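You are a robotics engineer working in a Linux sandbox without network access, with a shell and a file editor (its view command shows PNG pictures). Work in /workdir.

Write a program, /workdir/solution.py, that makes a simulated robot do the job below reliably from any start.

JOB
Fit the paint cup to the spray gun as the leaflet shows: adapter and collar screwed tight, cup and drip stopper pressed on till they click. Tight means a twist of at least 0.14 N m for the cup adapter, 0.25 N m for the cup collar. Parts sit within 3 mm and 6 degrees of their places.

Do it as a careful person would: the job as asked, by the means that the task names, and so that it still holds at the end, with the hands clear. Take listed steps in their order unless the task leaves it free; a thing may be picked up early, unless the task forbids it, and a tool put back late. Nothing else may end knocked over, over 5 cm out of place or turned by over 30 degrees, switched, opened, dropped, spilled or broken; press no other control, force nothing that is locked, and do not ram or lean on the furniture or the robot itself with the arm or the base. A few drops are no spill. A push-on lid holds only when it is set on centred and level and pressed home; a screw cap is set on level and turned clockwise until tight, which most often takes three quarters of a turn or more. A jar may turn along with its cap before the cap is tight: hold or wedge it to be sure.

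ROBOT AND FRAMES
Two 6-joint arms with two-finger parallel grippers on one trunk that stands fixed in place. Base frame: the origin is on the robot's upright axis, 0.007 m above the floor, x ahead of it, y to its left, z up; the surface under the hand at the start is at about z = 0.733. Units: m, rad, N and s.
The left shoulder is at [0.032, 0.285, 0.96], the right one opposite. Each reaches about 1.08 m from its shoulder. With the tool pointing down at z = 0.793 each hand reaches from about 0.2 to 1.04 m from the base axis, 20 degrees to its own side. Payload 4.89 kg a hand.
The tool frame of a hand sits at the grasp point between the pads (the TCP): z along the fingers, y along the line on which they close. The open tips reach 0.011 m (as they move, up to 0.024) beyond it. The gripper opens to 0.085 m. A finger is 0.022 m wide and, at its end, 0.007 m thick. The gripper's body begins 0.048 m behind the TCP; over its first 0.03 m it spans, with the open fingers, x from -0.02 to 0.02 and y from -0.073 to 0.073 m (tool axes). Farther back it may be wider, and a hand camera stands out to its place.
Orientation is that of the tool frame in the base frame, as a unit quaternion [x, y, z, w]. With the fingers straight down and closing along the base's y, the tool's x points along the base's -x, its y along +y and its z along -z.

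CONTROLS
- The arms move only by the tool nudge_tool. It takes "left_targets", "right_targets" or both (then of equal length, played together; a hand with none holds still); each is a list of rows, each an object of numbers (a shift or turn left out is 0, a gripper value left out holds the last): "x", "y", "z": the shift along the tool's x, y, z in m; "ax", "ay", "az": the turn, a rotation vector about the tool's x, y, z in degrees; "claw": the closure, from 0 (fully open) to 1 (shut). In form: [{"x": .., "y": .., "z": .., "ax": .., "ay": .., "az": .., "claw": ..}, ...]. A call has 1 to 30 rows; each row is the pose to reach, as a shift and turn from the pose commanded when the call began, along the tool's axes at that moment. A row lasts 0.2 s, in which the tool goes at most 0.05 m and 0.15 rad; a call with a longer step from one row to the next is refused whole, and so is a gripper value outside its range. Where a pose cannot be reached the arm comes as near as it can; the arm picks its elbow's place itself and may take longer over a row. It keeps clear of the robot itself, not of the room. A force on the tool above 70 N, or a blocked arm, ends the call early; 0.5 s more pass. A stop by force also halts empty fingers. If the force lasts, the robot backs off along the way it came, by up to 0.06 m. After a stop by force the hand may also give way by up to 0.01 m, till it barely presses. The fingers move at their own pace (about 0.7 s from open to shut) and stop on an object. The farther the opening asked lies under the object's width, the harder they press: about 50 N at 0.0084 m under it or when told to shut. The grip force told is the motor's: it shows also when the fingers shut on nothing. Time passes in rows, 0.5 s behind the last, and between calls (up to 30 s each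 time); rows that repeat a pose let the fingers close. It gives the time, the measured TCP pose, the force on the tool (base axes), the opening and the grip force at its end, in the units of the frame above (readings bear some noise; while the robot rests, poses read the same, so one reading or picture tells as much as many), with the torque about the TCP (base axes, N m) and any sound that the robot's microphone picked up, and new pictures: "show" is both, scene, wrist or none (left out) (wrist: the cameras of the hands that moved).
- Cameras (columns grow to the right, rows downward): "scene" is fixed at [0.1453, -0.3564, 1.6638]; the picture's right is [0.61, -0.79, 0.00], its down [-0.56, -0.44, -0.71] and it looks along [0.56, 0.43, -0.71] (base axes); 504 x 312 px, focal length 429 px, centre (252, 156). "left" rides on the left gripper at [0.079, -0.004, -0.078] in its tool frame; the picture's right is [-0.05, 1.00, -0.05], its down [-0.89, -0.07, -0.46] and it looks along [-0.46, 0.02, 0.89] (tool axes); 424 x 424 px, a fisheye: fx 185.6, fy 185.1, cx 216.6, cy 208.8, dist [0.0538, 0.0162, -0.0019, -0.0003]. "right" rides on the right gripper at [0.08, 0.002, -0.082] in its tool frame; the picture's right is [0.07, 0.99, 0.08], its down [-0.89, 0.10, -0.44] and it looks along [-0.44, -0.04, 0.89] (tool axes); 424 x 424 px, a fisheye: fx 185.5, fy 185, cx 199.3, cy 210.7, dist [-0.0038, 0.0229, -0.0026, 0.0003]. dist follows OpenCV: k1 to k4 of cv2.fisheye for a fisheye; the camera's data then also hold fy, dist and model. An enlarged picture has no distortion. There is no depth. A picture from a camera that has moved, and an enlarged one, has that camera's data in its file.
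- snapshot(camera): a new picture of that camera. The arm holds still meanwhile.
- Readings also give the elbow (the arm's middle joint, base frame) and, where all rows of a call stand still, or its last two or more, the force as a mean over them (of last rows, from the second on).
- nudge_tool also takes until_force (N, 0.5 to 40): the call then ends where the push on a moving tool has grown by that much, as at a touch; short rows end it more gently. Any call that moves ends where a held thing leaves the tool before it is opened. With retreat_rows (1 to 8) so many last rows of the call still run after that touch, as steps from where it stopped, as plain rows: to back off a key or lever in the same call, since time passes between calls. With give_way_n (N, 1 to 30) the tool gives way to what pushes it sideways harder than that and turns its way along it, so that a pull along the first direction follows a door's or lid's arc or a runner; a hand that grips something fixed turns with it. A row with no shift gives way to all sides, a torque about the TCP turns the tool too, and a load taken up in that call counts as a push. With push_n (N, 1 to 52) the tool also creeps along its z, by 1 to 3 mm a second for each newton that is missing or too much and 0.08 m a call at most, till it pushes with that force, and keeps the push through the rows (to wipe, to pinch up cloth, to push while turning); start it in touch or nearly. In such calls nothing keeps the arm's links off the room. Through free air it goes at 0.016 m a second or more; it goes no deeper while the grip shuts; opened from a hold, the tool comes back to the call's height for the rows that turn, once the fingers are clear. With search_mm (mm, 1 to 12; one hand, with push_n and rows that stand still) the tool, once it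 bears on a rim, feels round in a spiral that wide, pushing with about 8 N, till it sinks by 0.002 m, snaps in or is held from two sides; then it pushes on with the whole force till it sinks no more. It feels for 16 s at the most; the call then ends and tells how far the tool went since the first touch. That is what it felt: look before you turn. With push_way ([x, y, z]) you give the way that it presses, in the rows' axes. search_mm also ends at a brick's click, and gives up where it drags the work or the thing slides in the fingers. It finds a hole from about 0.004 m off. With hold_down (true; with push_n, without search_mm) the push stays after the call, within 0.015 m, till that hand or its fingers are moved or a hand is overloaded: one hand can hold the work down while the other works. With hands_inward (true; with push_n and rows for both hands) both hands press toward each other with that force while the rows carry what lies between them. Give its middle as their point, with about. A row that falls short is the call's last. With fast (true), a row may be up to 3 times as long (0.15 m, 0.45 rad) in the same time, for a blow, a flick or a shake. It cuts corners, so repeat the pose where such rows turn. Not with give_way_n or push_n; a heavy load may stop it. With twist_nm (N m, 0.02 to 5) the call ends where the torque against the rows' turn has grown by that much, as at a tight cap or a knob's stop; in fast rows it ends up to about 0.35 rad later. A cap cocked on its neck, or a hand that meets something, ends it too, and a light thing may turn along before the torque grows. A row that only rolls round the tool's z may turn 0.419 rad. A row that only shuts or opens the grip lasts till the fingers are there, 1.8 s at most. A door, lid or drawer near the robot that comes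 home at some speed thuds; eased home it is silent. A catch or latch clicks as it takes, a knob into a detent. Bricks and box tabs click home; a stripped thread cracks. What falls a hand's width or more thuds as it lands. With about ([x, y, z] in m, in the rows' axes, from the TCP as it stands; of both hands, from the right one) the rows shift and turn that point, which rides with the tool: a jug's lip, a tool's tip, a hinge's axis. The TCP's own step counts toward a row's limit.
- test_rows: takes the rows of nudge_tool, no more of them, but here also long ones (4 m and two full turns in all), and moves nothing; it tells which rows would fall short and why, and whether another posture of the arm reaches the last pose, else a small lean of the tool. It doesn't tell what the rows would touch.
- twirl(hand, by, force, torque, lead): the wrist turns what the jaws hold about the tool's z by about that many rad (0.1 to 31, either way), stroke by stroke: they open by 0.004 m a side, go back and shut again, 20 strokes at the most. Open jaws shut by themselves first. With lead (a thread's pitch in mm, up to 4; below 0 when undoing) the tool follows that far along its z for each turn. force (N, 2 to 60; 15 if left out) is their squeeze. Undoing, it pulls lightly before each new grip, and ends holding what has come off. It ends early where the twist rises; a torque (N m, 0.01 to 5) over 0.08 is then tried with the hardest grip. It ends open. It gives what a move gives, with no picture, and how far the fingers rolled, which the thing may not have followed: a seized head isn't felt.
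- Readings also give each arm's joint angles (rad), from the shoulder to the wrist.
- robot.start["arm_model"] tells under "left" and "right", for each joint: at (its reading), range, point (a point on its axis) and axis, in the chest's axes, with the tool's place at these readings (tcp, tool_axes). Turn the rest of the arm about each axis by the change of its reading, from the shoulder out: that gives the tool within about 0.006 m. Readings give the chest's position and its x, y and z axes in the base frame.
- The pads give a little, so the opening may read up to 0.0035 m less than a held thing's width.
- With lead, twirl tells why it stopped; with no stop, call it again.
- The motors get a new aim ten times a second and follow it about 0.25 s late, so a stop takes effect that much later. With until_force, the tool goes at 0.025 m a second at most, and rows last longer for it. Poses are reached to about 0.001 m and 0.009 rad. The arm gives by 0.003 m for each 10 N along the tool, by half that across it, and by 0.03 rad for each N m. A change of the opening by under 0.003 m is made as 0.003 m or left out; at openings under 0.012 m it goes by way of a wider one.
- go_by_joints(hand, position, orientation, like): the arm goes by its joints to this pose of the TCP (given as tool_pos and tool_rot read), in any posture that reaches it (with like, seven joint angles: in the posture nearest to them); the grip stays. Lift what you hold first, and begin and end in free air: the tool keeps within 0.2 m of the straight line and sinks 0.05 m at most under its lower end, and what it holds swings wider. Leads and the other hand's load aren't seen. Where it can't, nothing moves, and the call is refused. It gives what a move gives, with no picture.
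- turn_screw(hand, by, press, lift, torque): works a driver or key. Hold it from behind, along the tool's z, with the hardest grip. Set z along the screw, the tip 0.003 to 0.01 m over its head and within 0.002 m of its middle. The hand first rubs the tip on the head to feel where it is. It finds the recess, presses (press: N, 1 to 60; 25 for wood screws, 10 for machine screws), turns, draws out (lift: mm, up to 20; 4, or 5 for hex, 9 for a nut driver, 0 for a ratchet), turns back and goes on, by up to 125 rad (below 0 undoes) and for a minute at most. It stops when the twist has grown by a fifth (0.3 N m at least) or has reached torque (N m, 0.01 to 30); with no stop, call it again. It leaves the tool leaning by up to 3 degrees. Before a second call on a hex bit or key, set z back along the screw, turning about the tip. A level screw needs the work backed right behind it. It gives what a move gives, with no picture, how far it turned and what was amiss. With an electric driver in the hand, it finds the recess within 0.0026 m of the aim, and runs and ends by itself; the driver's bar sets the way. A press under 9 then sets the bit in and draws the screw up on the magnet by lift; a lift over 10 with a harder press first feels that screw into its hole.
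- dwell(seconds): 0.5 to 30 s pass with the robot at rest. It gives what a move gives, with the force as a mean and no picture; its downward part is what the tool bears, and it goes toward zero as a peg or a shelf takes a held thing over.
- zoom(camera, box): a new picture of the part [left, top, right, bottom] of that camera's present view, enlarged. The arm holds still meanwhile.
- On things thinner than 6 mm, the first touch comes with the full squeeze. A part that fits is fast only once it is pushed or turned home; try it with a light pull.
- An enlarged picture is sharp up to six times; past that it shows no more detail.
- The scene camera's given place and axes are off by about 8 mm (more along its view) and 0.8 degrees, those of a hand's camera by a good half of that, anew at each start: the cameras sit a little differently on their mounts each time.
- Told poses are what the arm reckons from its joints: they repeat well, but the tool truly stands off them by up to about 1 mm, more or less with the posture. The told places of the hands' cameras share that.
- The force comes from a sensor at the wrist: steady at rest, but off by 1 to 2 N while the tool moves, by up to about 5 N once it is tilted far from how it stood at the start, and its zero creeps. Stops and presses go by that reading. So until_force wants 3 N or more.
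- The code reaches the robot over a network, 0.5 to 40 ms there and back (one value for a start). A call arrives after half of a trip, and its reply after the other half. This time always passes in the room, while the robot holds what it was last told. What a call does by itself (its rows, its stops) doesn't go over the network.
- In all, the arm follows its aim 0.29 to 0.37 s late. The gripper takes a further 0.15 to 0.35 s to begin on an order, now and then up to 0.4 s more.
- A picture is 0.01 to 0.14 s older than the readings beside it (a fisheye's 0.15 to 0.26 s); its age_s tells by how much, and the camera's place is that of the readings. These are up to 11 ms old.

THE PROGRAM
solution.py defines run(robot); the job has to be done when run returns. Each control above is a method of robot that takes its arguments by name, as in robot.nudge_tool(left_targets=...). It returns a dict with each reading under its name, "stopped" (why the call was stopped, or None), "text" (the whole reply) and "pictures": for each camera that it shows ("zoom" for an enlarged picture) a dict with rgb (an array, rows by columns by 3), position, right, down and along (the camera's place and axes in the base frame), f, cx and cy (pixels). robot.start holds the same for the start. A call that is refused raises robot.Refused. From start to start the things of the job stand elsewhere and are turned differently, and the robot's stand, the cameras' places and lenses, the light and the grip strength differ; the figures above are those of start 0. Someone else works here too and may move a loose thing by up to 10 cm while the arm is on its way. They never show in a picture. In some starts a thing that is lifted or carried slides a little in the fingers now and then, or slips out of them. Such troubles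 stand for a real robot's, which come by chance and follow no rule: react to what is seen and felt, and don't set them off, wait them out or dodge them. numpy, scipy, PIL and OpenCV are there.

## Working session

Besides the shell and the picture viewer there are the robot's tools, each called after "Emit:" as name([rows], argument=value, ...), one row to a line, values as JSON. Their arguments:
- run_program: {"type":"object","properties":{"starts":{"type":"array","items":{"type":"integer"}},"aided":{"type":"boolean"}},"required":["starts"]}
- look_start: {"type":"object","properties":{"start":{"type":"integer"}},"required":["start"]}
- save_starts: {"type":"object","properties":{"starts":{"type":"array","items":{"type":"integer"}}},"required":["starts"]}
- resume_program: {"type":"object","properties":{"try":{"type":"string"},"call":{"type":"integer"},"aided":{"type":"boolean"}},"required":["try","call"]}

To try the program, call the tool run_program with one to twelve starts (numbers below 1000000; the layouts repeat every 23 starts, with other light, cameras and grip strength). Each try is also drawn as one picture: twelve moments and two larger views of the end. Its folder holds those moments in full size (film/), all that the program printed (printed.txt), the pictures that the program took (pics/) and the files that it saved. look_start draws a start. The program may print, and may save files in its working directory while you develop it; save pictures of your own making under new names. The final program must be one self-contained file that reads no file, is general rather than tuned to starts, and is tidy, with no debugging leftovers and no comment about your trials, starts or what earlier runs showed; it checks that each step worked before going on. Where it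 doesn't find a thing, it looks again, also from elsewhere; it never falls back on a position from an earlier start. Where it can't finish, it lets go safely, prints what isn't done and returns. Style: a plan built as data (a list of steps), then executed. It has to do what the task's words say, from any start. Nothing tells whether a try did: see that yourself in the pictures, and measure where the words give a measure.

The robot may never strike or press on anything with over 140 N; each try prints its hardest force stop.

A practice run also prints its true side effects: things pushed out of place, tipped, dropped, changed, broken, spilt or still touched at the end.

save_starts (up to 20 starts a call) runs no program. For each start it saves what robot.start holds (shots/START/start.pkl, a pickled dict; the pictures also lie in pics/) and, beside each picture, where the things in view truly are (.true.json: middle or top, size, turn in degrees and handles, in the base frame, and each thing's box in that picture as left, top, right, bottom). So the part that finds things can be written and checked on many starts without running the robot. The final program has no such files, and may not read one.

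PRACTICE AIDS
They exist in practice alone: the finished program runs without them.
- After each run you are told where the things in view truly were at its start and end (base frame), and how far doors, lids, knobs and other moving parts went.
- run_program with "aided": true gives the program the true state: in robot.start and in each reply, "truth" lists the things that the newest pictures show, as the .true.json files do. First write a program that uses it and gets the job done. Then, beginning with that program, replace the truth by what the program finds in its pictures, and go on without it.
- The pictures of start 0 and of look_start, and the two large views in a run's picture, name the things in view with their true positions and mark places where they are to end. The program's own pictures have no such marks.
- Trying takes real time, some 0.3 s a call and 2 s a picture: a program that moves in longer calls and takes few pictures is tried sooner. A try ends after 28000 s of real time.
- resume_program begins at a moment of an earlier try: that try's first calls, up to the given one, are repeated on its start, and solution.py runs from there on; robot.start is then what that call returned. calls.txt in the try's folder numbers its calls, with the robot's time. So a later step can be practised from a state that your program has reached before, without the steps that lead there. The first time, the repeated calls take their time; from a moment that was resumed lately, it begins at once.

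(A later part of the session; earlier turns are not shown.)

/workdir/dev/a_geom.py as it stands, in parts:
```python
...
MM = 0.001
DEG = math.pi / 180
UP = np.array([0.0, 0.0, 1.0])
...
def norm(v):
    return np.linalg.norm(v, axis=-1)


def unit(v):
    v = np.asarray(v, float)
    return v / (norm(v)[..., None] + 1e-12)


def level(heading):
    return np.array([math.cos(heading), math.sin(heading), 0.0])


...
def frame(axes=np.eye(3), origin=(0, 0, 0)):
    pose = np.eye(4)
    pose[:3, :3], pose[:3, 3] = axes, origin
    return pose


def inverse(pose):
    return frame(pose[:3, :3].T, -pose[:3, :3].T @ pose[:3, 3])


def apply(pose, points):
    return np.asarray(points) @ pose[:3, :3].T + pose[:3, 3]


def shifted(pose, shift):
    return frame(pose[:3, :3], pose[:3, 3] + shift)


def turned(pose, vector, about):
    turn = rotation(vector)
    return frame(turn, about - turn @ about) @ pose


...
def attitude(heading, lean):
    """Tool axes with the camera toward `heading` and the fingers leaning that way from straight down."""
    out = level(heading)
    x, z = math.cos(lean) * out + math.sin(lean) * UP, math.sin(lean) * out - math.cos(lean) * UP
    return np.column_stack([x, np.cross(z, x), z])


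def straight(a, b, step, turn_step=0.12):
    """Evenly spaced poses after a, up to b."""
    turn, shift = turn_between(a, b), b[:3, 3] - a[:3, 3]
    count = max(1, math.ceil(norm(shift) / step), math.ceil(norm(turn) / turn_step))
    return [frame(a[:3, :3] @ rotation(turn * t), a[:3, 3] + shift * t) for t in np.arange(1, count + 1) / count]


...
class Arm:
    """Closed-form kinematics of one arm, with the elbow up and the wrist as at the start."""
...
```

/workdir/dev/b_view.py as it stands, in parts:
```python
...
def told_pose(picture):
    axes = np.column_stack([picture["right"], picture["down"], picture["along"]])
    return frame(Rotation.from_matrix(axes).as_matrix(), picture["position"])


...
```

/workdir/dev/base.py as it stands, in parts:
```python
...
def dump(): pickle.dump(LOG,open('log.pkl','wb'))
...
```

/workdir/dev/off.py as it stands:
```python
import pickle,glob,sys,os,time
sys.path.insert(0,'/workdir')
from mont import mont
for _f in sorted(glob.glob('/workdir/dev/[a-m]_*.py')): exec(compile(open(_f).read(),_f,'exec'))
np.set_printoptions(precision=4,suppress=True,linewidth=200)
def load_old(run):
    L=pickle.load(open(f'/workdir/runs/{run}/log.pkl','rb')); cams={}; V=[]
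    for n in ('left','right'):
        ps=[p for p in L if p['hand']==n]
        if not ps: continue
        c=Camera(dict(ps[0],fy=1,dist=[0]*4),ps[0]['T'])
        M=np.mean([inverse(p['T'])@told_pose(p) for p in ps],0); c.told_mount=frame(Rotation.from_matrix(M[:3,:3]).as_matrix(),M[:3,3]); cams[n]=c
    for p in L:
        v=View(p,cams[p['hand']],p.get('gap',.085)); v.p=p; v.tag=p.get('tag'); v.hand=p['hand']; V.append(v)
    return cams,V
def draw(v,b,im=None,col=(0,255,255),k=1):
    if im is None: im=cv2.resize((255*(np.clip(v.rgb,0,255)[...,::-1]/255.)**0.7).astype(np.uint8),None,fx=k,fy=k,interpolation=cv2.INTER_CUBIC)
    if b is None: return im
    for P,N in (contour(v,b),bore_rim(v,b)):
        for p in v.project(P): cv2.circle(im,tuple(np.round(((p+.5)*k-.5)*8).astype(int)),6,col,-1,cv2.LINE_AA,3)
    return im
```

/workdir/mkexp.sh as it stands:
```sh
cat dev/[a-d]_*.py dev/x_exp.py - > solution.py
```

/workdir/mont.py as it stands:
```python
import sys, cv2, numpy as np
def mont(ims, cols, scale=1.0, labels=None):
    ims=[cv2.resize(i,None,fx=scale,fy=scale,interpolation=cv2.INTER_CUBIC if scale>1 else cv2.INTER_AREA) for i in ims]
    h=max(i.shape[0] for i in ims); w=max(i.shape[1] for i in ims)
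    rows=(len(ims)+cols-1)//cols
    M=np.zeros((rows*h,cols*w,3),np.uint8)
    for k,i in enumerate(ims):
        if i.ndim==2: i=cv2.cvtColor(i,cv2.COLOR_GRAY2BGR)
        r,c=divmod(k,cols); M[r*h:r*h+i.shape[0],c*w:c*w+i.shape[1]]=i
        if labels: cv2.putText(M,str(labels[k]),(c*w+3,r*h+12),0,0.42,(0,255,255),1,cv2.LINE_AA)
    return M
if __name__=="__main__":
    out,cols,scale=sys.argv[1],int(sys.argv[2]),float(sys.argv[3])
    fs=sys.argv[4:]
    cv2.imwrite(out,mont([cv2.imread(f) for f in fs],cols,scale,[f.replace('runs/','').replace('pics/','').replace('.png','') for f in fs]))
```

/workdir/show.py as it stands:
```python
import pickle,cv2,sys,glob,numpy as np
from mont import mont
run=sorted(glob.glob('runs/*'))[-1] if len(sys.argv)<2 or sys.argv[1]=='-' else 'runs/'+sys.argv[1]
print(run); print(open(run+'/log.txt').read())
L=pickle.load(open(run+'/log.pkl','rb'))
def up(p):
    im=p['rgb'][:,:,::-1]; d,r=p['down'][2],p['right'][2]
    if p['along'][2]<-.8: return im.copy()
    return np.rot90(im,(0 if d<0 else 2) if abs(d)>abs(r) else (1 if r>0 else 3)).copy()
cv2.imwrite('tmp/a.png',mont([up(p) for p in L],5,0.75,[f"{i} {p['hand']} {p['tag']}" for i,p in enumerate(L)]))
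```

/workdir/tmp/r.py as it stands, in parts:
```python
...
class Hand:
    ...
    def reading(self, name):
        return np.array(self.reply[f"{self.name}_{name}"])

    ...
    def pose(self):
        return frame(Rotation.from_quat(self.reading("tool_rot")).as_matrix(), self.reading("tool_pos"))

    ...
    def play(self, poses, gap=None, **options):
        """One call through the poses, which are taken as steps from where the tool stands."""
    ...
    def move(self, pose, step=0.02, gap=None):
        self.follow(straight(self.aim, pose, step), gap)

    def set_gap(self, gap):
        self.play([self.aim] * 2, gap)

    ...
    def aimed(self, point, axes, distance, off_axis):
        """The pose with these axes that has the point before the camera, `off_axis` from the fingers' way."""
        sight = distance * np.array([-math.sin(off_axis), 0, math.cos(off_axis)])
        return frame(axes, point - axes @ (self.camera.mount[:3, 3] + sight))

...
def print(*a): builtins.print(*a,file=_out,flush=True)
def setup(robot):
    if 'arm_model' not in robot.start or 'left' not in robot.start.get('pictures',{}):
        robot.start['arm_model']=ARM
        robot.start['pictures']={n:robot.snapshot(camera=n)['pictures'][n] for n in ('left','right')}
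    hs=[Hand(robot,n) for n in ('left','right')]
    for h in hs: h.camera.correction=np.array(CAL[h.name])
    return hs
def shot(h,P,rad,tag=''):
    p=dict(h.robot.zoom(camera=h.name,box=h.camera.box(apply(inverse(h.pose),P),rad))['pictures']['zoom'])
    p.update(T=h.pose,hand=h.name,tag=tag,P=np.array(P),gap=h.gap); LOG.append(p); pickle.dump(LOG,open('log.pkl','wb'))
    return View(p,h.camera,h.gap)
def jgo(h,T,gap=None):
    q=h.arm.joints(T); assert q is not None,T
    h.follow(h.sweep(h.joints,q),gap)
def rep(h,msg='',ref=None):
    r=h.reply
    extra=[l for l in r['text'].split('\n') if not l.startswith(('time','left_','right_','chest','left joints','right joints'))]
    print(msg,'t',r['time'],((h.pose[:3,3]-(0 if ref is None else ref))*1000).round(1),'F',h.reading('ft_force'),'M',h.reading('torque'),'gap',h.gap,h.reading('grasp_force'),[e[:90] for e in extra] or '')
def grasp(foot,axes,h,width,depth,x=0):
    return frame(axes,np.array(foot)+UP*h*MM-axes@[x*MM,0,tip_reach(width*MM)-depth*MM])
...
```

```bash
cd /workdir && python3 show.py | cut -c1-220
```

```text
runs/015_start0
sieve at t 403.4 [ 0.6  0.2 -0.3] F [-1.4  0.1 -1.2] M [ 0.01 -0.28 -0.05] gap 0.0648 0.1 
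grip t 405.0 [ 0.6  0.2 -0.3] F [-1.   0.  -1.1] M [ 0.02 -0.23 -0.04] gap 0.0436 0.0 
hover t 409.9 [ 0.1 -0.5 39.9] F [-1.9 -1.  -0.7] M [ 0.15 -0.32 -0.06] gap 0.0436 0.0 
down t 416.1 [ 0.4 -0.1  1.2] F [-0.8 -0.1 -0.5] M [ 0.07 -0.17 -0.05] gap 0.0446 1.9 ['stopped in row 28 (right hand): the force on the tool changed by as much as was asked; the']
push 6 t 417.8 [ 0.4 -0.1  0.8] F [-1.1 -0.1  5.6] M [ 0.04 -0.11 -0.05] gap 0.0446 3.3 
push 12 t 420.0 [ 0.5 -0.2 -0.3] F [-2.  -0.8 11.6] M [ 0.13 -0.1  -0.03] gap 0.0457 17.8 
unload t 420.9 [ 0.5 -0.2  0.1] F [-1.5 -0.9  4.7] M [ 0.07 -0.16 -0.04] gap 0.0457 16.0 
    {'name': 'cup sieve', 'centre': [0.776, 0.182, 0.744], 'size': [0.048, 0.048, 0.023], 'yaw': -138.0, 'tilt': 0, 'foot_top_z': [0.733, 0.756]}
lid at t 430.7 [-0.4  0.2 -3. ] F [-1.9 -0.3 -1. ] M [ 0.07 -0.33 -0.03] gap 0.0536 0.0 
grip t 433.0 [-0.6  0.4  1.6] F [-2.6 -1.9  7.6] M [ 0.17 -0.16  0.  ] gap 0.0364 19.9 
hover t 438.1 [-0.2 -0.4 36.8] F [-1.7 -1.  -1.1] M [ 0.15 -0.29 -0.05] gap 0.0364 19.0 
down t 444.1 [-0.4 -0.1  0.2] F [-1.8 -1.  -0.7] M [ 0.15 -0.31 -0.06] gap 0.0364 19.4 ['stopped in row 27 (right hand): the force on the tool changed by as much as was asked; the']
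push 6 t 445.7 [-0.1 -0.6 -0.4] F [-4.1 -2.6  5.7] M [ 0.28 -0.21 -0.02] gap 0.0364 19.3 
push 12 t 447.3 [-0.6 -1.5 -1.4] F [-4.4 -5.8 11.1] M [ 0.27 -0.13 -0.03] gap 0.0364 20.1 
unload t 448.2 [-0.6 -1.4 -1.2] F [-2.8 -4.1  4.4] M [ 0.12 -0.17 -0.04] gap 0.0364 20.3 
    {'name': 'cup lid', 'centre': [0.853, 0.037, 0.955], 'size': [0.048, 0.048, 0.03], 'yaw': 157.0, 'tilt': 13, 'foot_top_z': [0.934, 0.976]}
collar at t 457.6 [ 1.9  1.  -2.5] F [-0.4 -0.8 -1. ] M [ 0.1  -0.14  0.03] gap 0.0724 0.1 
grip t 459.3 [ 1.8  0.9 -1.4] F [-1.2 -1.   1.5] M [ 0.09 -0.16  0.04] gap 0.0544 46.2 
hover t 465.0 [ 0.5  1.5 36.8] F [-0.5 -1.4 -1.9] M [ 0.24 -0.13  0.  ] gap 0.0544 46.0 
down t 470.0 [1.3 2.  5.1] F [-1.1 -1.2 -2.2] M [ 0.22 -0.22 -0.02] gap 0.0544 46.1 ['stopped in row 22 (right hand): the force on the tool changed by as much as was asked; the']
push 6 t 471.7 [0.9 1.7 4.7] F [2.6 1.4 5.2] M [ 0.26 -0.22 -0.01] gap 0.0544 46.1 
push 12 t 473.3 [0.8 1.6 4.7] F [ 2.9  1.5 11.5] M [ 0.22 -0.09  0.01] gap 0.0544 45.9 
unload t 474.1 [0.8 1.7 4.7] F [2.8 1.2 5.1] M [ 0.3  -0.22  0.  ] gap 0.0544 45.7 
    {'name': 'cup collar', 'centre': [0.852, 0.037, 0.951], 'size': [0.056, 0.056, 0.025], 'yaw': 32.0, 'tilt': 0, 'foot_top_z': [0.938, 0.963]}
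    {'name': 'paint cup', 'centre': [0.852, 0.037, 0.905], 'size': [0.048, 0.048, 0.075], 'yaw': 154.0, 'tilt': 0, 'foot_top_z': [0.867, 0.942]}
stroke t 479.4 [0.7 4.2 4.8] F [ 2.2 -2.6  5.9] M [ 0.34 -0.34  0.15] gap 0.0544 45.2 
  turn 153.24148812272122
    {'name': 'cup collar', 'centre': [0.852, 0.037, 0.95], 'size': [0.056, 0.056, 0.025], 'yaw': -60.0, 'tilt': 0, 'foot_top_z': [0.938, 0.963]}
    {'name': 'paint cup', 'centre': [0.852, 0.037, 0.905], 'size': [0.048, 0.048, 0.075], 'yaw': 154.0, 'tilt': 0, 'foot_top_z': [0.867, 0.942]}
regrip t 487.2 [-0.3 -1.1  3.3] F [ 2.6 -2.1 -0.4] M [ 0.2  -0.16 -0.05] gap 0.0544 45.2 
stroke t 492.9 [-2.7  5.8  2.9] F [ 2.  -0.5  5.2] M [ 0.24 -0.25  0.12] gap 0.0544 44.9 
  turn 152.98022346087478
    {'name': 'cup collar', 'centre': [0.852, 0.037, 0.95], 'size': [0.056, 0.056, 0.025], 'yaw': -151.0, 'tilt': 0, 'foot_top_z': [0.937, 0.962]}
    {'name': 'paint cup', 'centre': [0.852, 0.037, 0.905], 'size': [0.048, 0.048, 0.075], 'yaw': 154.0, 'tilt': 0, 'foot_top_z': [0.867, 0.942]}
regrip t 500.9 [ 0.  -0.9  0.8] F [ 1.2 -1.   0.3] M [-0.01 -0.22 -0.09] gap 0.0547 45.4 
stroke t 507.3 [-2.4  5.6  0.5] F [1.1 1.1 3.5] M [ 0.17 -0.22  0.08] gap 0.0547 45.7 
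  turn 153.33480887300686
    {'name': 'cup collar', 'centre': [0.852, 0.037, 0.949], 'size': [0.056, 0.056, 0.025], 'yaw': 117.0, 'tilt': 0, 'foot_top_z': [0.937, 0.962]}
    {'name': 'paint cup', 'centre': [0.852, 0.037, 0.905], 'size': [0.048, 0.048, 0.075], 'yaw': 154.0, 'tilt': 0, 'foot_top_z': [0.867, 0.942]}
regrip t 514.9 [-0.3 -1.5 -3.7] F [-0.5 -0.9 -1.2] M [ 0.15 -0.16 -0.04] gap 0.0547 50.1 
stroke t 520.2 [-2.4  5.6 -4. ] F [-3.7  0.4  4. ] M [ 0.28 -0.24  0.11] gap 0.0547 50.1 
  turn 152.87600498531376
    {'name': 'cup collar', 'centre': [0.853, 0.037, 0.949], 'size': [0.056, 0.056, 0.025], 'yaw': 25.0, 'tilt': 0, 'foot_top_z': [0.936, 0.961]}
    {'name': 'paint cup', 'centre': [0.853, 0.037, 0.905], 'size': [0.048, 0.048, 0.075], 'yaw': 154.0, 'tilt': 0, 'foot_top_z': [0.867, 0.942]}
regrip t 527.4 [ 0.2 -1.  -7. ] F [-2.6 -1.1 -0.4] M [ 0.22 -0.29 -0.05] gap 0.0551 49.5 
stroke t 532.6 [-2.3  5.5 -7.5] F [-2.   1.6  5. ] M [0.3  0.06 0.09] gap 0.0551 49.7 
  turn 153.01312600306713
    {'name': 'cup collar', 'centre': [0.852, 0.037, 0.948], 'size': [0.056, 0.056, 0.025], 'yaw': -66.0, 'tilt': 0, 'foot_top_z': [0.936, 0.961]}
    {'name': 'paint cup', 'centre': [0.853, 0.037, 0.905], 'size': [0.048, 0.048, 0.075], 'yaw': 154.0, 'tilt': 0, 'foot_top_z': [0.867, 0.942]}
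regrip t 540.6 [ 0.2 -1.  -8.7] F [-3.1  0.4 -0.8] M [ 0.19 -0.13 -0.03] gap 0.0551 49.6 
stroke t 545.8 [-2.4  5.5 -9.4] F [-4.9  1.9  5.4] M [0.22 0.01 0.09] gap 0.0551 50.2 
  turn 152.95088065618813
    {'name': 'cup collar', 'centre': [0.853, 0.037, 0.948], 'size': [0.056, 0.056, 0.025], 'yaw': -158.0, 'tilt': 0, 'foot_top_z': [0.935, 0.96]}
    {'name': 'paint cup', 'centre': [0.853, 0.037, 0.905], 'size': [0.048, 0.048, 0.075], 'yaw': 154.0, 'tilt': 0, 'foot_top_z': [0.867, 0.942]}
regrip t 553.6 [  0.1  -1.  -10.8] F [-4.   0.7 -0.2] M [ 0.11 -0.08 -0.03] gap 0.0551 49.4 
stroke t 559.2 [ -2.3   5.3 -11.3] F [-5.9 -0.7  5. ] M [ 0.08 -0.02  0.07] gap 0.0551 49.6 
  turn 153.23700916174727
    {'name': 'cup collar', 'centre': [0.853, 0.037, 0.947], 'size': [0.056, 0.056, 0.025], 'yaw': 109.0, 'tilt': 0, 'foot_top_z': [0.935, 0.96]}
    {'name': 'paint cup', 'centre': [0.853, 0.037, 0.905], 'size': [0.048, 0.048, 0.075], 'yaw': 154.0, 'tilt': 0, 'foot_top_z': [0.867, 0.942]}
regrip t 567.0 [  0.6  -0.5 -13.4] F [-4.4  0.6 -0.6] M [ 0.24 -0.05 -0.01] gap 0.0551 50.0 
stroke t 572.7 [ -1.5   5.3 -13.7] F [-5.9 -0.9  5.4] M [ 0.09 -0.01  0.09] gap 0.0551 49.2 
  turn 153.094361159398
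    {'name': 'cup collar', 'centre': [0.853, 0.037, 0.947], 'size': [0.056, 0.056, 0.025], 'yaw': 16.0, 'tilt': 0, 'foot_top_z': [0.934, 0.959]}
    {'name': 'paint cup', 'centre': [0.853, 0.037, 0.905], 'size': [0.048, 0.048, 0.075], 'yaw': 154.0, 'tilt': 0, 'foot_top_z': [0.867, 0.942]}
regrip t 580.5 [  0.4  -0.5 -15.8] F [-2.9  0.5  0. ] M [ 0.19 -0.02  0.  ] gap 0.0551 48.7 
stroke t 585.7 [ -1.7   5.  -16.2] F [-1.3  0.6  5.3] M [-0.02 -0.03  0.07] gap 0.0551 48.8 
  turn 152.73652803780368
    {'name': 'cup collar', 'centre': [0.853, 0.037, 0.946], 'size': [0.056, 0.056, 0.025], 'yaw': -76.0, 'tilt': 0, 'foot_top_z': [0.934, 0.959]}
    {'name': 'paint cup', 'centre': [0.853, 0.037, 0.905], 'size': [0.048, 0.048, 0.075], 'yaw': 154.0, 'tilt': 0, 'foot_top_z': [0.867, 0.942]}
regrip t 593.5 [  0.6  -0.4 -18. ] F [-4.1  0.9 -0.7] M [ 0.15 -0.23 -0.04] gap 0.0547 47.9 
stroke t 599.1 [ -1.4   5.1 -18.3] F [-4.1 -1.9  6. ] M [ 0.12 -0.38  0.09] gap 0.0544 47.3 
  turn 152.96714427540275
    {'name': 'cup collar', 'centre': [0.853, 0.037, 0.946], 'size': [0.056, 0.056, 0.025], 'yaw': -170.0, 'tilt': 0, 'foot_top_z': [0.933, 0.958]}
    {'name': 'paint cup', 'centre': [0.853, 0.037, 0.905], 'size': [0.048, 0.048, 0.075], 'yaw': 154.0, 'tilt': 0, 'foot_top_z': [0.867, 0.942]}
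regrip t 607.0 [  0.5  -0.4 -21.7] F [-3.4  0.3 -0.8] M [ 0.26 -0.22 -0.06] gap 0.054 43.2 
```

```bash
cd /workdir && sh mkexp.sh <<'EOF'
def tr(h,name,show=True):
    for cam in ('right','left','scene'):
        r=h.robot.snapshot(camera=cam)
        for t in r['truth']:
            if name in t['name']:
                if show: print('   ',t)
                return t
def run(robot):
    L,R=setup(robot)
    jgo(R,shifted(R.pose,[-.03,-.03,.08]))
    jgo(L,L.aimed(IN+UP*.08,attitude(-50*DEG,70*DEG),.36,0))
    top=IN+UP*(.0035+.0751)
    for name,h,w,d,seat in (('sieve',19,48.6,4.5,top-UP*.0138),('lid',15.5,36.8,4.5,top+UP*.0007),('collar',13,56.4,8,top+UP*(.0106-.021))):
        xy=tr(R,name)['centre'][:2]
        foot=np.array([*xy,Z]); A=attitude((215 if name!='collar' else 190)*DEG,-20*DEG); G=grasp(foot,A,h,w,d)
        jgo(R,shifted(G,UP*.29),w*MM+.016)
        for hh in (.29,.2,.15,.1,.07,.04):
            R.move(shifted(G,UP*hh),.04); 
            xy=tr(R,name,0)['centre'][:2]; print(hh,xy); foot=np.array([*xy,Z]);G=grasp(foot,A,h,w,d)
        R.move(shifted(G,UP*hh),.04)
        R.move(G,.01); rep(R,name+' at',G[:3,3])
        R.set_gap(w*MM-(.005 if name!='collar' else .012)); rep(R,'grip',G[:3,3])
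        R.move(shifted(G,UP*.05)); jgo(R,frame(A,[.7,0,Z+.3])); shot(R,apply(R.pose@inverse(G),foot+UP*.01),.035,'held')
        A=attitude(255*DEG,-20*DEG); P=grasp(seat,A,h,w,d); ref=P[:3,3]
        jgo(R,shifted(P,UP*.06)); R.move(shifted(P,UP*.03)); rep(R,'hover',ref); shot(L,top+UP*.015,.045,'hover')
        R.play(straight(R.aim,shifted(P,-UP*.004),.0016),until_force=5); rep(R,'down',ref)
        R.aim=shifted(P,UP*(R.pose[2,3]-P[2,3]))
        shot(L,top+UP*.005,.035,'down')
        for f in (2,2,2,-6):
            R.play([shifted(R.aim,-UP*f*MM)]*3); rep(R,'push %d'%f,ref)
        if name=='collar': break
        R.set_gap(w*MM+.012); R.move(R.aim@frame(origin=[0,0,-.06])); shot(L,top+UP*.005,.035,'end'); shot(R,top+UP*.005,.035,'end'); tr(R,name)
    tr(R,'collar'); tr(R,'paint cup'); z0=R.aim[2,3]-P[2,3]
    for k in range(14):
        R.play([shifted(turned(R.aim,-UP*4*DEG*i,IN),-UP*(.002*(k==0)+i*4/360*.002)) for i in range(1,26)],twist_nm=.2); rep(R,'stroke',ref)
        if R.reply['stopped']: break
        z0-=.002*100/360
        R.set_gap(.07); R.move(shifted(P,UP*z0)); R.set_gap(.044)
    print('  turn',np.degrees(math.atan2(R.pose[1,0],R.pose[0,0])))
    tr(R,'collar'); tr(R,'paint cup');tr(R,'adapter')
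    shot(L,top+UP*.005,.035,'screwed')
    R.set_gap(.07); R.move(shifted(P,UP*z0)); R.play([R.aim]*6); rep(R,'free',ref); R.set_gap(.044); rep(R,'grip',ref)
    for k in range(9):
        R.play([turned(R.aim,-UP*1.5*DEG,IN)]*5); rep(R,'twist',ref); print('  turn',np.degrees(math.atan2(R.pose[1,0],R.pose[0,0])).round(1),[tr(R,n,0)['yaw'] for n in ('collar','paint cup','adapter')])
        if R.reading('torque')[2]>.45: break
EOF
```

```text
(no output)
```

Emit:
resume_program(try="013_start0", call=238, aided=true)

```text
start 0: the program ran to its end; ended at 662 s after 192 calls; force stops 0; side effects: cup collar is still touched; picture: runs/016_start0/film.png
truly, at the start (base frame, m): inlet strainer middle [0.605, 0.255, 0.748], turned -6.0 degrees; cup sieve middle [0.733, 0.122, 0.744], turned -141.0 degrees; cup lid middle [0.627, 0.064, 0.748], turned 128.0 degrees; cup adapter middle [0.804, -0.157, 0.746], turned 171.0 degrees; paint cup middle [0.719, -0.166, 0.757], turned -2.0 degrees; cup collar middle [0.88, -0.342, 0.745], turned -22.0 degrees; drip stopper middle [0.713, -0.038, 0.74], turned -125.0 degrees; cup holder middle [0.766, 0.301, 0.741], turned -49.0 degrees
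truly, at the end (base frame, m): inlet strainer middle [0.852, 0.037, 0.867], turned -5.0 degrees; cup sieve middle [0.78, 0.18, 0.744], turned -135.0 degrees; cup lid middle [0.852, 0.037, 0.95], turned 138.0 degrees; cup adapter middle [0.853, 0.037, 0.865], turned -42.0 degrees; paint cup middle [0.853, 0.037, 0.905], turned 125.0 degrees; cup collar middle [0.852, 0.037, 0.944], turned -74.0 degrees; drip stopper middle [0.713, -0.038, 0.74], turned -125.0 degrees; cup holder middle [0.766, 0.301, 0.741], turned -49.0 degrees; leaflet middle [1.096, 0.294, 0.859], turned -104.0 degrees
```

```bash
cd /workdir && python3 show.py | cut -c1-200
```

```text
runs/016_start0
    {'name': 'cup sieve', 'centre': [0.733, 0.122, 0.744], 'size': [0.048, 0.048, 0.023], 'yaw': -141.0, 'tilt': 0, 'foot_top_z': [0.733, 0.756]}
0.29 [0.733, 0.122]
0.2 [0.733, 0.122]
0.15 [0.733, 0.122]
0.1 [0.733, 0.122]
0.07 [0.733, 0.122]
0.04 [0.76, 0.159]
sieve at t 408.3 [0.1 0.2 0.1] F [-1.4 -0.8 -1. ] M [ 0.12 -0.27 -0.01] gap 0.0648 0.0 
grip t 409.7 [0.1 0.2 0.1] F [-1.4 -0.4 -1. ] M [ 0.07 -0.26 -0.03] gap 0.0436 0.0 
hover t 416.2 [ 0.2 -0.2 30.1] F [-0.4 -1.4 -0.4] M [ 0.19 -0.08  0.  ] gap 0.0436 0.1 
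down t 421.2 [ 0.4 -0.4  1.2] F [-1.3 -0.8  0.2] M [ 0.09 -0.26 -0.06] gap 0.0443 2.3 ['stopped in row 22 (right hand): the force on the tool changed by as much as was asked; the']
push 2 t 422.5 [ 0.3 -0.6  1.3] F [-1.5 -0.7  3. ] M [ 0.07 -0.27 -0.07] gap 0.0439 0.8 
push 2 t 423.7 [ 0.2 -0.7  0.9] F [-1.6 -0.8  6. ] M [ 0.12 -0.25 -0.07] gap 0.0443 2.3 
push 2 t 425.0 [ 0.5 -0.6  0.7] F [-4.  -2.   9.4] M [ 0.07 -0.24 -0.06] gap 0.0446 3.8 
push -6 t 426.2 [ 0.4 -0.7  0.9] F [-1.9 -0.9  0. ] M [ 0.1  -0.28 -0.06] gap 0.0446 2.8 
    {'name': 'cup sieve', 'centre': [0.78, 0.18, 0.744], 'size': [0.048, 0.048, 0.023], 'yaw': -135.0, 'tilt': 0, 'foot_top_z': [0.733, 0.756]}
    {'name': 'cup lid', 'centre': [0.627, 0.064, 0.748], 'size': [0.048, 0.048, 0.03], 'yaw': 128.0, 'tilt': 0, 'foot_top_z': [0.733, 0.763]}
0.29 [0.627, 0.064]
0.2 [0.627, 0.064]
0.15 [0.627, 0.064]
0.1 [0.627, 0.064]
0.07 [0.627, 0.064]
0.04 [0.627, 0.064]
lid at t 441.3 [ 0.4 -0.3 -0.6] F [-1.  -0.2 -0.8] M [ 0.04 -0.22  0.  ] gap 0.0533 0.0 
grip t 443.0 [ 0.4 -0.1  1.9] F [-1.2 -0.3  2.6] M [ 0.02 -0.23 -0.02] gap 0.0364 19.7 
hover t 449.3 [ 0.5 -0.3 30. ] F [-0.8 -0.9 -1.1] M [ 0.13 -0.15 -0.01] gap 0.0364 19.7 
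down t 454.9 [ 0.1 -1.6 -2.7] F [-1.3 -1.9 -1.8] M [ 0.2  -0.18 -0.04] gap 0.0364 19.7 ['stopped in row 22 (right hand): the force on the tool changed by as much as was asked; the']
push 2 t 456.2 [ 0.3 -1.4 -4.2] F [-2.5 -5.9 -0.4] M [ 0.17 -0.05  0.  ] gap 0.0364 19.4 
push 2 t 457.4 [ 0.3 -1.2 -4.7] F [-2.6 -5.6  1.4] M [ 0.18 -0.01  0.03] gap 0.0364 19.3 
push 2 t 458.7 [ 0.4 -0.2 -6.3] F [-1.8 -3.3  2.6] M [ 0.17 -0.04  0.01] gap 0.0364 19.4 
push -6 t 459.9 [ 0.3 -0.4 -2.5] F [-1.4 -1.4 -1.6] M [ 0.2  -0.23 -0.07] gap 0.0364 19.7 
    {'name': 'cup lid', 'centre': [0.852, 0.037, 0.95], 'size': [0.048, 0.048, 0.03], 'yaw': 167.0, 'tilt': 0, 'foot_top_z': [0.935, 0.965]}
    {'name': 'cup collar', 'centre': [0.88, -0.342, 0.745], 'size': [0.056, 0.056, 0.025], 'yaw': -22.0, 'tilt': 0, 'foot_top_z': [0.733, 0.758]}
0.29 [0.88, -0.342]
0.2 [0.88, -0.342]
0.15 [0.88, -0.342]
0.1 [0.88, -0.342]
0.07 [0.88, -0.342]
0.04 [0.88, -0.342]
collar at t 474.0 [ 1.   0.2 -0.2] F [-0.4 -1.  -1.4] M [ 0.15 -0.15  0.04] gap 0.0724 0.1 
grip t 475.7 [ 0.9  0.2 -0.2] F [-0.8 -1.1 -1. ] M [ 0.18 -0.2   0.04] gap 0.0544 46.8 
hover t 483.8 [-0.1 -0.7 29.8] F [-0.9 -1.1 -0.9] M [ 0.18 -0.15 -0.03] gap 0.0544 46.7 
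down t 487.8 [0.4 0.3 5.9] F [-0.6 -1.  -0.2] M [ 0.21 -0.15 -0.04] gap 0.0544 46.9 ['stopped in row 17 (right hand): the force on the tool changed by as much as was asked; the']
push 2 t 489.1 [0.2 0.3 5.9] F [2.3 0.9 1.6] M [ 0.27 -0.16 -0.01] gap 0.0544 46.7 
push 2 t 490.3 [0.3 0.3 5.8] F [-0.4 -1.1  5. ] M [ 0.27 -0.07  0.  ] gap 0.0544 46.2 
push 2 t 491.6 [0.2 0.2 5.8] F [-0.6 -1.1  8.1] M [ 0.28 -0.06  0.  ] gap 0.0544 46.4 
push -6 t 492.8 [0.3 0.3 5.9] F [-0.2 -1.2 -1.4] M [ 0.31 -0.16  0.  ] gap 0.0544 46.4 
    {'name': 'cup collar', 'centre': [0.852, 0.037, 0.951], 'size': [0.056, 0.056, 0.025], 'yaw': 42.0, 'tilt': 0, 'foot_top_z': [0.938, 0.963]}
    {'name': 'paint cup', 'centre': [0.852, 0.037, 0.905], 'size': [0.048, 0.048, 0.075], 'yaw': 154.0, 'tilt': 0, 'foot_top_z': [0.867, 0.942]}
stroke t 498.7 [-1.8  5.3  5.6] F [ 1.5 -1.8  2.1] M [ 0.14 -0.18  0.08] gap 0.0544 46.9 
stroke t 511.2 [-2.3  5.   5.2] F [ 0.7 -1.1  2. ] M [ 0.12 -0.09  0.09] gap 0.0554 50.0 
stroke t 523.6 [-2.2  5.1  4.1] F [-0.2 -1.2 -1. ] M [ 0.14 -0.06  0.1 ] gap 0.0547 47.6 
stroke t 535.7 [-2.3  5.2  4. ] F [-1.  -0.9  1.4] M [ 0.07 -0.32  0.11] gap 0.0551 49.9 
stroke t 548.9 [-2.4  4.9  3.6] F [-0.1 -0.9  1.5] M [ 0.12 -0.23  0.1 ] gap 0.0551 48.9 
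stroke t 561.2 [-2.3  5.   2.5] F [ 2.6  0.7 -1. ] M [-0.07  0.09  0.08] gap 0.0551 49.3 
stroke t 575.6 [-1.8  4.8  2.1] F [-1.2 -1.  -1.7] M [ 0.1  -0.23  0.1 ] gap 0.0551 49.6 
stroke t 587.7 [-2.   5.   1.2] F [-0.3 -1.2 -1.4] M [ 0.1  -0.14  0.08] gap 0.0544 46.4 
stroke t 600.3 [-2.4  4.9  0.7] F [ 1.1  0.7 -2. ] M [-0.08 -0.12  0.14] gap 0.0554 48.5 
stroke t 613.8 [-1.8  5.1  0.1] F [-0.8 -1.  -1.4] M [ 0.12 -0.2   0.1 ] gap 0.0547 46.4 
stroke t 626.4 [-2.2  5.2 -0.5] F [-1.1 -1.1 -1.6] M [ 0.12 -0.28  0.1 ] gap 0.0554 49.4 
stroke t 638.9 [-1.7  4.1 -0.6] F [-0.6 -1.2 -1. ] M [ 0.16 -0.2  -0.09] gap 0.0547 47.8 ['stopped in row 23 (right hand): the torque grew by the amount asked; the commanded pose is']
  turn 172.00042807902568
    {'name': 'cup collar', 'centre': [0.853, 0.037, 0.944], 'size': [0.056, 0.056, 0.025], 'yaw': -61.0, 'tilt': 0, 'foot_top_z': [0.932, 0.957]}
    {'name': 'paint cup', 'centre': [0.853, 0.037, 0.905], 'size': [0.048, 0.048, 0.075], 'yaw': 138.0, 'tilt': 0, 'foot_top_z': [0.867, 0.942]}
    {'name': 'cup adapter', 'centre': [0.853, 0.037, 0.865], 'size': [0.023, 0.023, 0.027], 'yaw': -42.0, 'tilt': 0, 'foot_top_z': [0.851, 0.878]}
free t 645.5 [-0.1  0.1 -0.4] F [-0.7 -1.  -1.2] M [ 0.17 -0.16 -0.03] gap 0.0709 0.1 
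grip t 646.9 [ 0.2 -0.2 -0.2] F [ 0.6 -1.8 -0.7] M [ 0.17 -0.22 -0.07] gap 0.0554 49.9 
twist t 648.5 [ 0.2 -0.2 -0.2] F [-0.2 -0.4 -0.7] M [ 0.04 -0.14  0.04] gap 0.0554 49.6 
  turn -105.8 [-62.0, 137.0, -42.0]
twist t 650.2 [ 0.1 -0.1 -0.2] F [ 0.3 -1.2 -0.9] M [ 0.17 -0.12  0.05] gap 0.0554 49.9 
  turn -107.5 [-64.0, 136.0, -42.0]
twist t 651.9 [ 0.  -0.1 -0.2] F [ 0.  -1.2 -0.9] M [ 0.19 -0.12  0.07] gap 0.0554 50.5 
  turn -108.9 [-65.0, 134.0, -42.0]
twist t 653.6 [ 0.  -0.1 -0.2] F [-0.3 -1.2 -1.5] M [ 0.24 -0.14  0.08] gap 0.0554 49.7 
  turn -110.3 [-66.0, 133.0, -42.0]
twist t 655.3 [-0.3  0.1 -0.1] F [-0.6 -1.3 -1.4] M [ 0.33 -0.12  0.03] gap 0.0554 49.3 
  turn -112.0 [-68.0, 131.0, -42.0]
twist t 656.9 [-0.3  0.  -0.1] F [ 0.  -1.5 -0.7] M [ 0.21 -0.08  0.09] gap 0.0554 49.5 
  turn -113.4 [-70.0, 130.0, -42.0]
twist t 658.6 [-0.3  0.  -0.1] F [ 0.6 -1.4 -1.3] M [0.21 0.   0.11] gap 0.0554 50.2 
  turn -114.8 [-71.0, 128.0, -42.0]
twist t 660.3 [-0.5  0.1 -0.1] F [ 0.2 -1.1 -1.4] M [ 0.19 -0.05 -0.01] gap 0.0554 49.9 
  turn -116.6 [-73.0, 127.0, -42.0]
twist t 662.0 [-0.6  0.1 -0.1] F [-0.2 -0.9 -0.9] M [ 0.16 -0.13  0.05] gap 0.0554 50.2 
  turn -118.0 [-74.0, 125.0, -42.0]
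```

View /workdir/tmp/a.png

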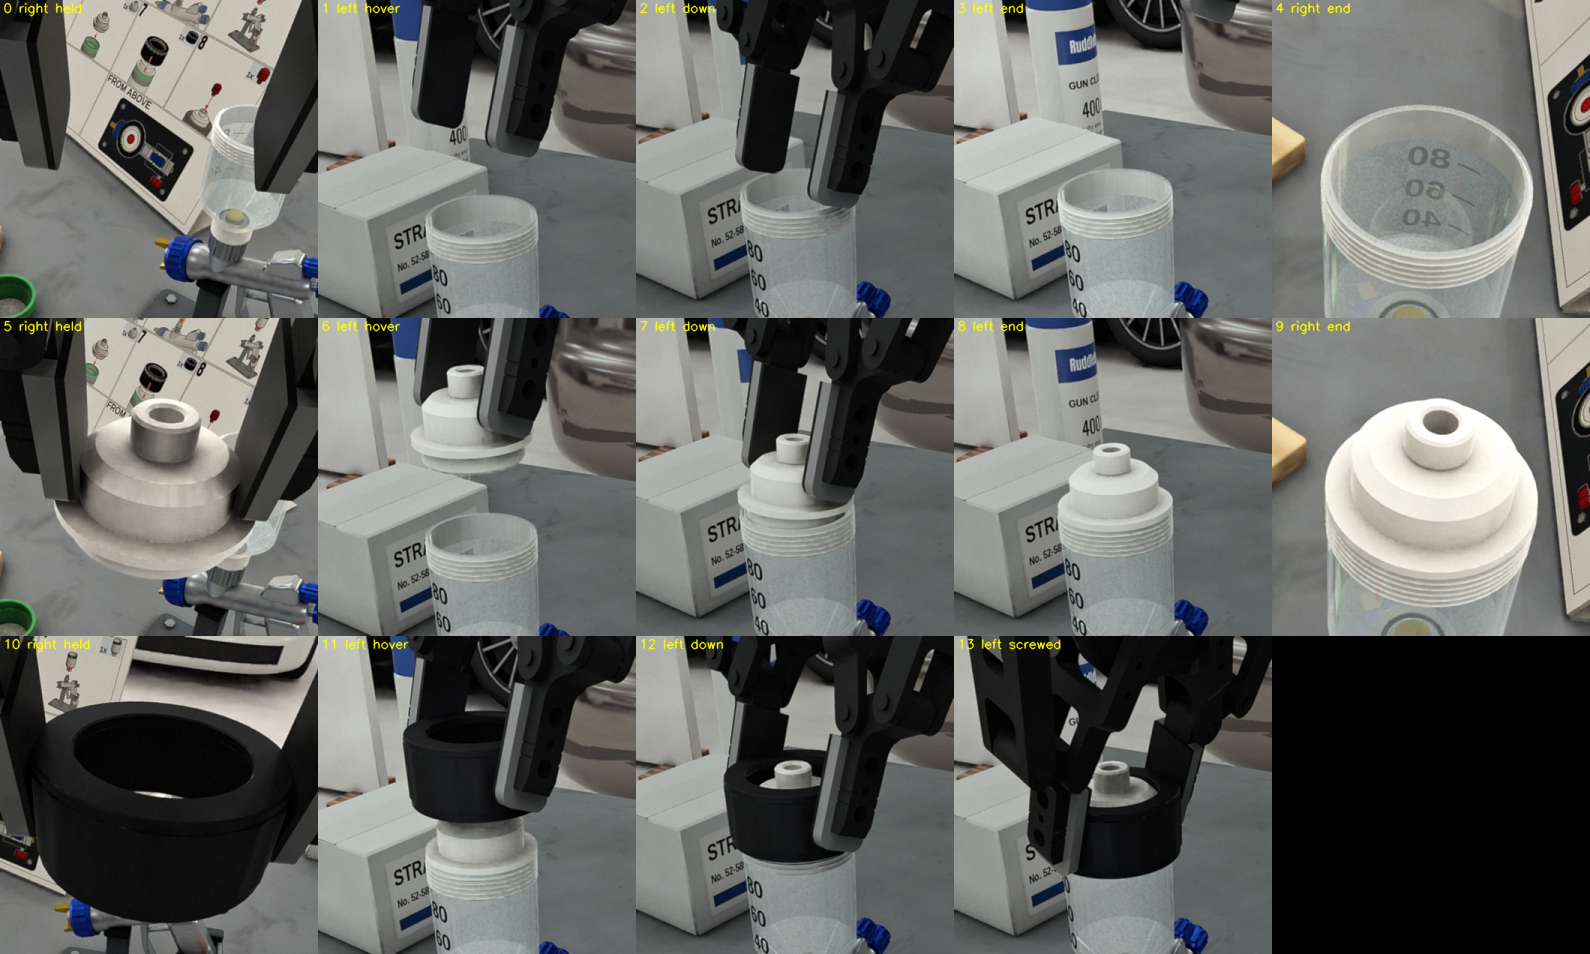

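```bash
cd /workdir && cat > tmp/guns.py <<'EOF'
exec(open('dev/off.py').read())
import json
def rays(p,px):
    px=np.array(px,float).reshape(-1,1,2)
    if 'dist' in p:
        K=np.array([[p['f'],0,p['cx']-.5],[0,p['fy'],p['cy']-.5],[0,0,1]]); u=cv2.fisheye.undistortPoints(px,K,np.array(p['dist'],float))[:,0]
    else: u=(px[:,0]-[p['cx']-.5,p['cy']-.5])/p['f']
    return unit(np.c_[u,np.ones(len(u))]@told_pose(p)[:3,:3].T)
OUT={}
for s in range(20):
    st=pickle.load(open(f'shots/{s}/start.pkl','rb')); T={}
    for f in glob.glob(f'shots/{s}/pics/*.true.json'):
        j=json.load(open(f)); j=j if isinstance(j,list) else j.get('things',j)
        for t in j: T[t['name']]=t
    z=np.median([t['foot_top_z'][0] for t in T.values()]) if T else .74
    k=T['paint cup']['size'][0]/.075 if 'paint cup' in T else 1
    res=[]
    for n in ('left','right','scene'):
        p=st['pictures'][n]; im=p['rgb'].astype(float); m=(im[...,2]-np.maximum(im[...,0],im[...,1])>25)&(im[...,2]>1.7*im[...,1])
        c,lab,stt,cen=cv2.connectedComponentsWithStats(cv2.dilate(m.astype(np.uint8),np.ones((3,3))))
        P=[]
        for i in range(1,c):
            r=rays(p,cen[i])[0]; e=np.array(p['position']); q=e+r*(z+.1-e[2])/r[2]; q2=e+r*(z+.127-e[2])/r[2]
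            if .7<q[0]<1.0 and abs(q[1])<.6 and stt[i,4]>20: P.append(q)
        if len(P): res.append((n,max(P,key=lambda q:q[1])+[.002,-.026,.031]))
    g=np.median([r[1] for r in res],0); OUT[s]=(g,z,T)
    print(s,g.round(3),'dL %.3f dR %.3f'%(norm(g[:2]-[.06,.42]),norm(g[:2]-[.06,-.42])),[(n[0],(q-g)[:2].round(3).tolist()) for n,q in res])
pickle.dump(OUT,open('tmp/layouts.pkl','wb'))
a=Arm(st,'left'); print(a.upper,a.fore,a.offset,a.link,a.tool)
EOF
python3 tmp/guns.py
```

```text
0 [0.852 0.043 0.864] dL 0.877 dR 0.917 [('l', [0.0, -0.017]), ('r', [-0.014, 0.0]), ('s', [0.006, 0.005])]
1 [ 0.827 -0.228  0.874] dL 1.004 dR 0.791 [('l', [0.0, 0.0]), ('r', [-0.001, -0.002]), ('s', [0.161, 0.042])]
2 [0.907 0.125 0.862] dL 0.897 dR 1.007 [('r', [-0.027, 0.014]), ('s', [0.027, -0.014])]
3 [ 0.873 -0.251  0.862] dL 1.054 dR 0.830 [('r', [0.009, -0.005]), ('s', [-0.009, 0.005])]
4 [ 0.81  -0.239  0.863] dL 0.998 dR 0.772 [('l', [-0.007, -0.004]), ('r', [0.0, 0.001]), ('s', [0.011, 0.0])]
5 [ 0.905 -0.159  0.879] dL 1.025 dR 0.884 [('r', [0.022, -0.018]), ('s', [-0.022, 0.018])]
6 [0.853 0.195 0.867] dL 0.824 dR 1.004 [('l', [-0.0, -0.01]), ('r', [0.014, 0.024]), ('s', [0.0, 0.0])]
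7 [ 0.875 -0.09   0.876] dL 0.962 dR 0.879 [('r', [0.018, -0.041]), ('s', [-0.018, 0.041])]
8 [ 0.853 -0.089  0.869] dL 0.942 dR 0.859 [('l', [0.0, -0.004]), ('r', [0.009, 0.005]), ('s', [-0.009, 0.0])]
9 [0.895 0.071 0.865] dL 0.905 dR 0.968 [('r', [-0.057, -0.037]), ('s', [0.057, 0.037])]
10 [ 0.941 -0.382  0.869] dL 1.191 dR 0.881 [('r', [0.013, -0.011]), ('s', [-0.013, 0.011])]
11 [ 0.837 -0.034  0.866] dL 0.900 dR 0.868 [('l', [-0.006, -0.002]), ('r', [0.0, 0.0]), ('s', [0.016, 0.005])]
12 [ 0.91  -0.099  0.872] dL 0.996 dR 0.908 [('r', [0.015, -0.032]), ('s', [-0.015, 0.032])]
13 [ 0.839 -0.135  0.865] dL 0.957 dR 0.830 [('l', [0.018, -0.092]), ('r', [0.0, 0.007]), ('s', [-0.003, 0.0])]
14 [0.788 0.294 0.878] dL 0.738 dR 1.019 [('l', [0.067, -0.116]), ('r', [-0.006, 0.0]), ('s', [0.0, 0.013])]
15 [0.858 0.102 0.866] dL 0.859 dR 0.953 [('l', [0.124, 0.119]), ('r', [-0.015, 0.0]), ('s', [0.0, -0.065])]
16 [0.932 0.12  0.878] dL 0.923 dR 1.026 [('l', [-0.013, -0.178]), ('s', [0.013, 0.178])]
17 [0.878 0.078 0.871] dL 0.887 dR 0.958 [('l', [-0.001, 0.0]), ('r', [0.039, -0.089]), ('s', [0.0, 0.043])]
18 [0.819 0.237 0.877] dL 0.781 dR 1.004 [('l', [0.0, -0.023]), ('r', [-0.01, 0.0]), ('s', [0.176, 0.065])]
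19 [0.847 0.121 0.871] dL 0.842 dR 0.954 [('l', [0.004, -0.004]), ('r', [0.0, 0.0]), ('s', [-0.012, 0.025])]
0.42498625869436124 0.3920083431478221 -0.13399845 0.09996578000000007 0.24198016
```

```bash
cd /workdir && tail -1 runs/016_start0/calls.txt; cat >> dev/x_exp.py <<'EOF'
def tr(h,name,show=True):
    for cam in ('right','left','scene'):
        r=h.robot.snapshot(camera=cam)
        for t in r['truth']:
            if name in t['name']:
                if show: print('   ',t)
                return t
def yaws(h):
    T={}
    for cam in ('left','scene'):
        T.update({t['name']:t for t in h.robot.snapshot(camera=cam)['truth']})
    return [(T[n]['yaw'],T[n]['tilt']) if n in T else None for n in ('cup collar','paint cup','cup adapter')]
EOF
sh mkexp.sh <<'EOF'
def run(robot):
    L,R=setup(robot); ref=R.pose[:3,3]
    def tw(n=3):
        for k in range(n):
            R.play([turned(R.aim,-UP*2*DEG,IN)]*8); rep(R,'twist',ref)
        print('  turn',np.degrees(math.atan2(R.pose[1,0],R.pose[0,0])).round(1),yaws(R))
    tw()
    for k in range(3):
        R.play([shifted(R.aim,-UP*.006)]*3); tw()
    R.play([shifted(R.aim,UP*.018)]*3); tw()
    for k in range(3):
        R.play([shifted(R.aim,level(30*DEG)*.001)]*3); tw()
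    R.play([shifted(R.aim,-level(30*DEG)*.003)]*3); tw()
    for k in range(3):
        R.play([shifted(R.aim,level(120*DEG)*.002)]*3); tw()
    R.play([shifted(R.aim,-level(120*DEG)*.006)]*3); tw()
    shot(L,IN+UP*.04,.06)
EOF
```

```text
430 662.0 s snapshot
```

Emit:
resume_program(try="016_start0", call=430, aided=true)

```text
start 0: the program ran to its end; ended at 765 s after 80 calls; force stops 0; side effects: cup collar is still touched; picture: runs/017_start0/film.png
truly, at the start (base frame, m): inlet strainer middle [0.605, 0.255, 0.748], turned -6.0 degrees; cup sieve middle [0.733, 0.122, 0.744], turned -141.0 degrees; cup lid middle [0.627, 0.064, 0.748], turned 128.0 degrees; cup adapter middle [0.804, -0.157, 0.746], turned 171.0 degrees; paint cup middle [0.719, -0.166, 0.757], turned -2.0 degrees; cup collar middle [0.88, -0.342, 0.745], turned -22.0 degrees; drip stopper middle [0.713, -0.038, 0.74], turned -125.0 degrees; cup holder middle [0.766, 0.301, 0.741], turned -49.0 degrees
truly, at the end (base frame, m): inlet strainer middle [0.852, 0.037, 0.867], turned -5.0 degrees; cup sieve middle [0.78, 0.18, 0.744], turned -135.0 degrees; cup lid middle [0.852, 0.037, 0.95], turned 67.0 degrees; cup adapter middle [0.853, 0.037, 0.865], turned -45.0 degrees; paint cup middle [0.853, 0.037, 0.905], turned 54.0 degrees; cup collar middle [0.853, 0.037, 0.944], turned -152.0 degrees; drip stopper middle [0.713, -0.038, 0.74], turned -125.0 degrees; cup holder middle [0.766, 0.301, 0.741], turned -49.0 degrees; leaflet middle [1.096, 0.294, 0.859], turned -104.0 degrees
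```

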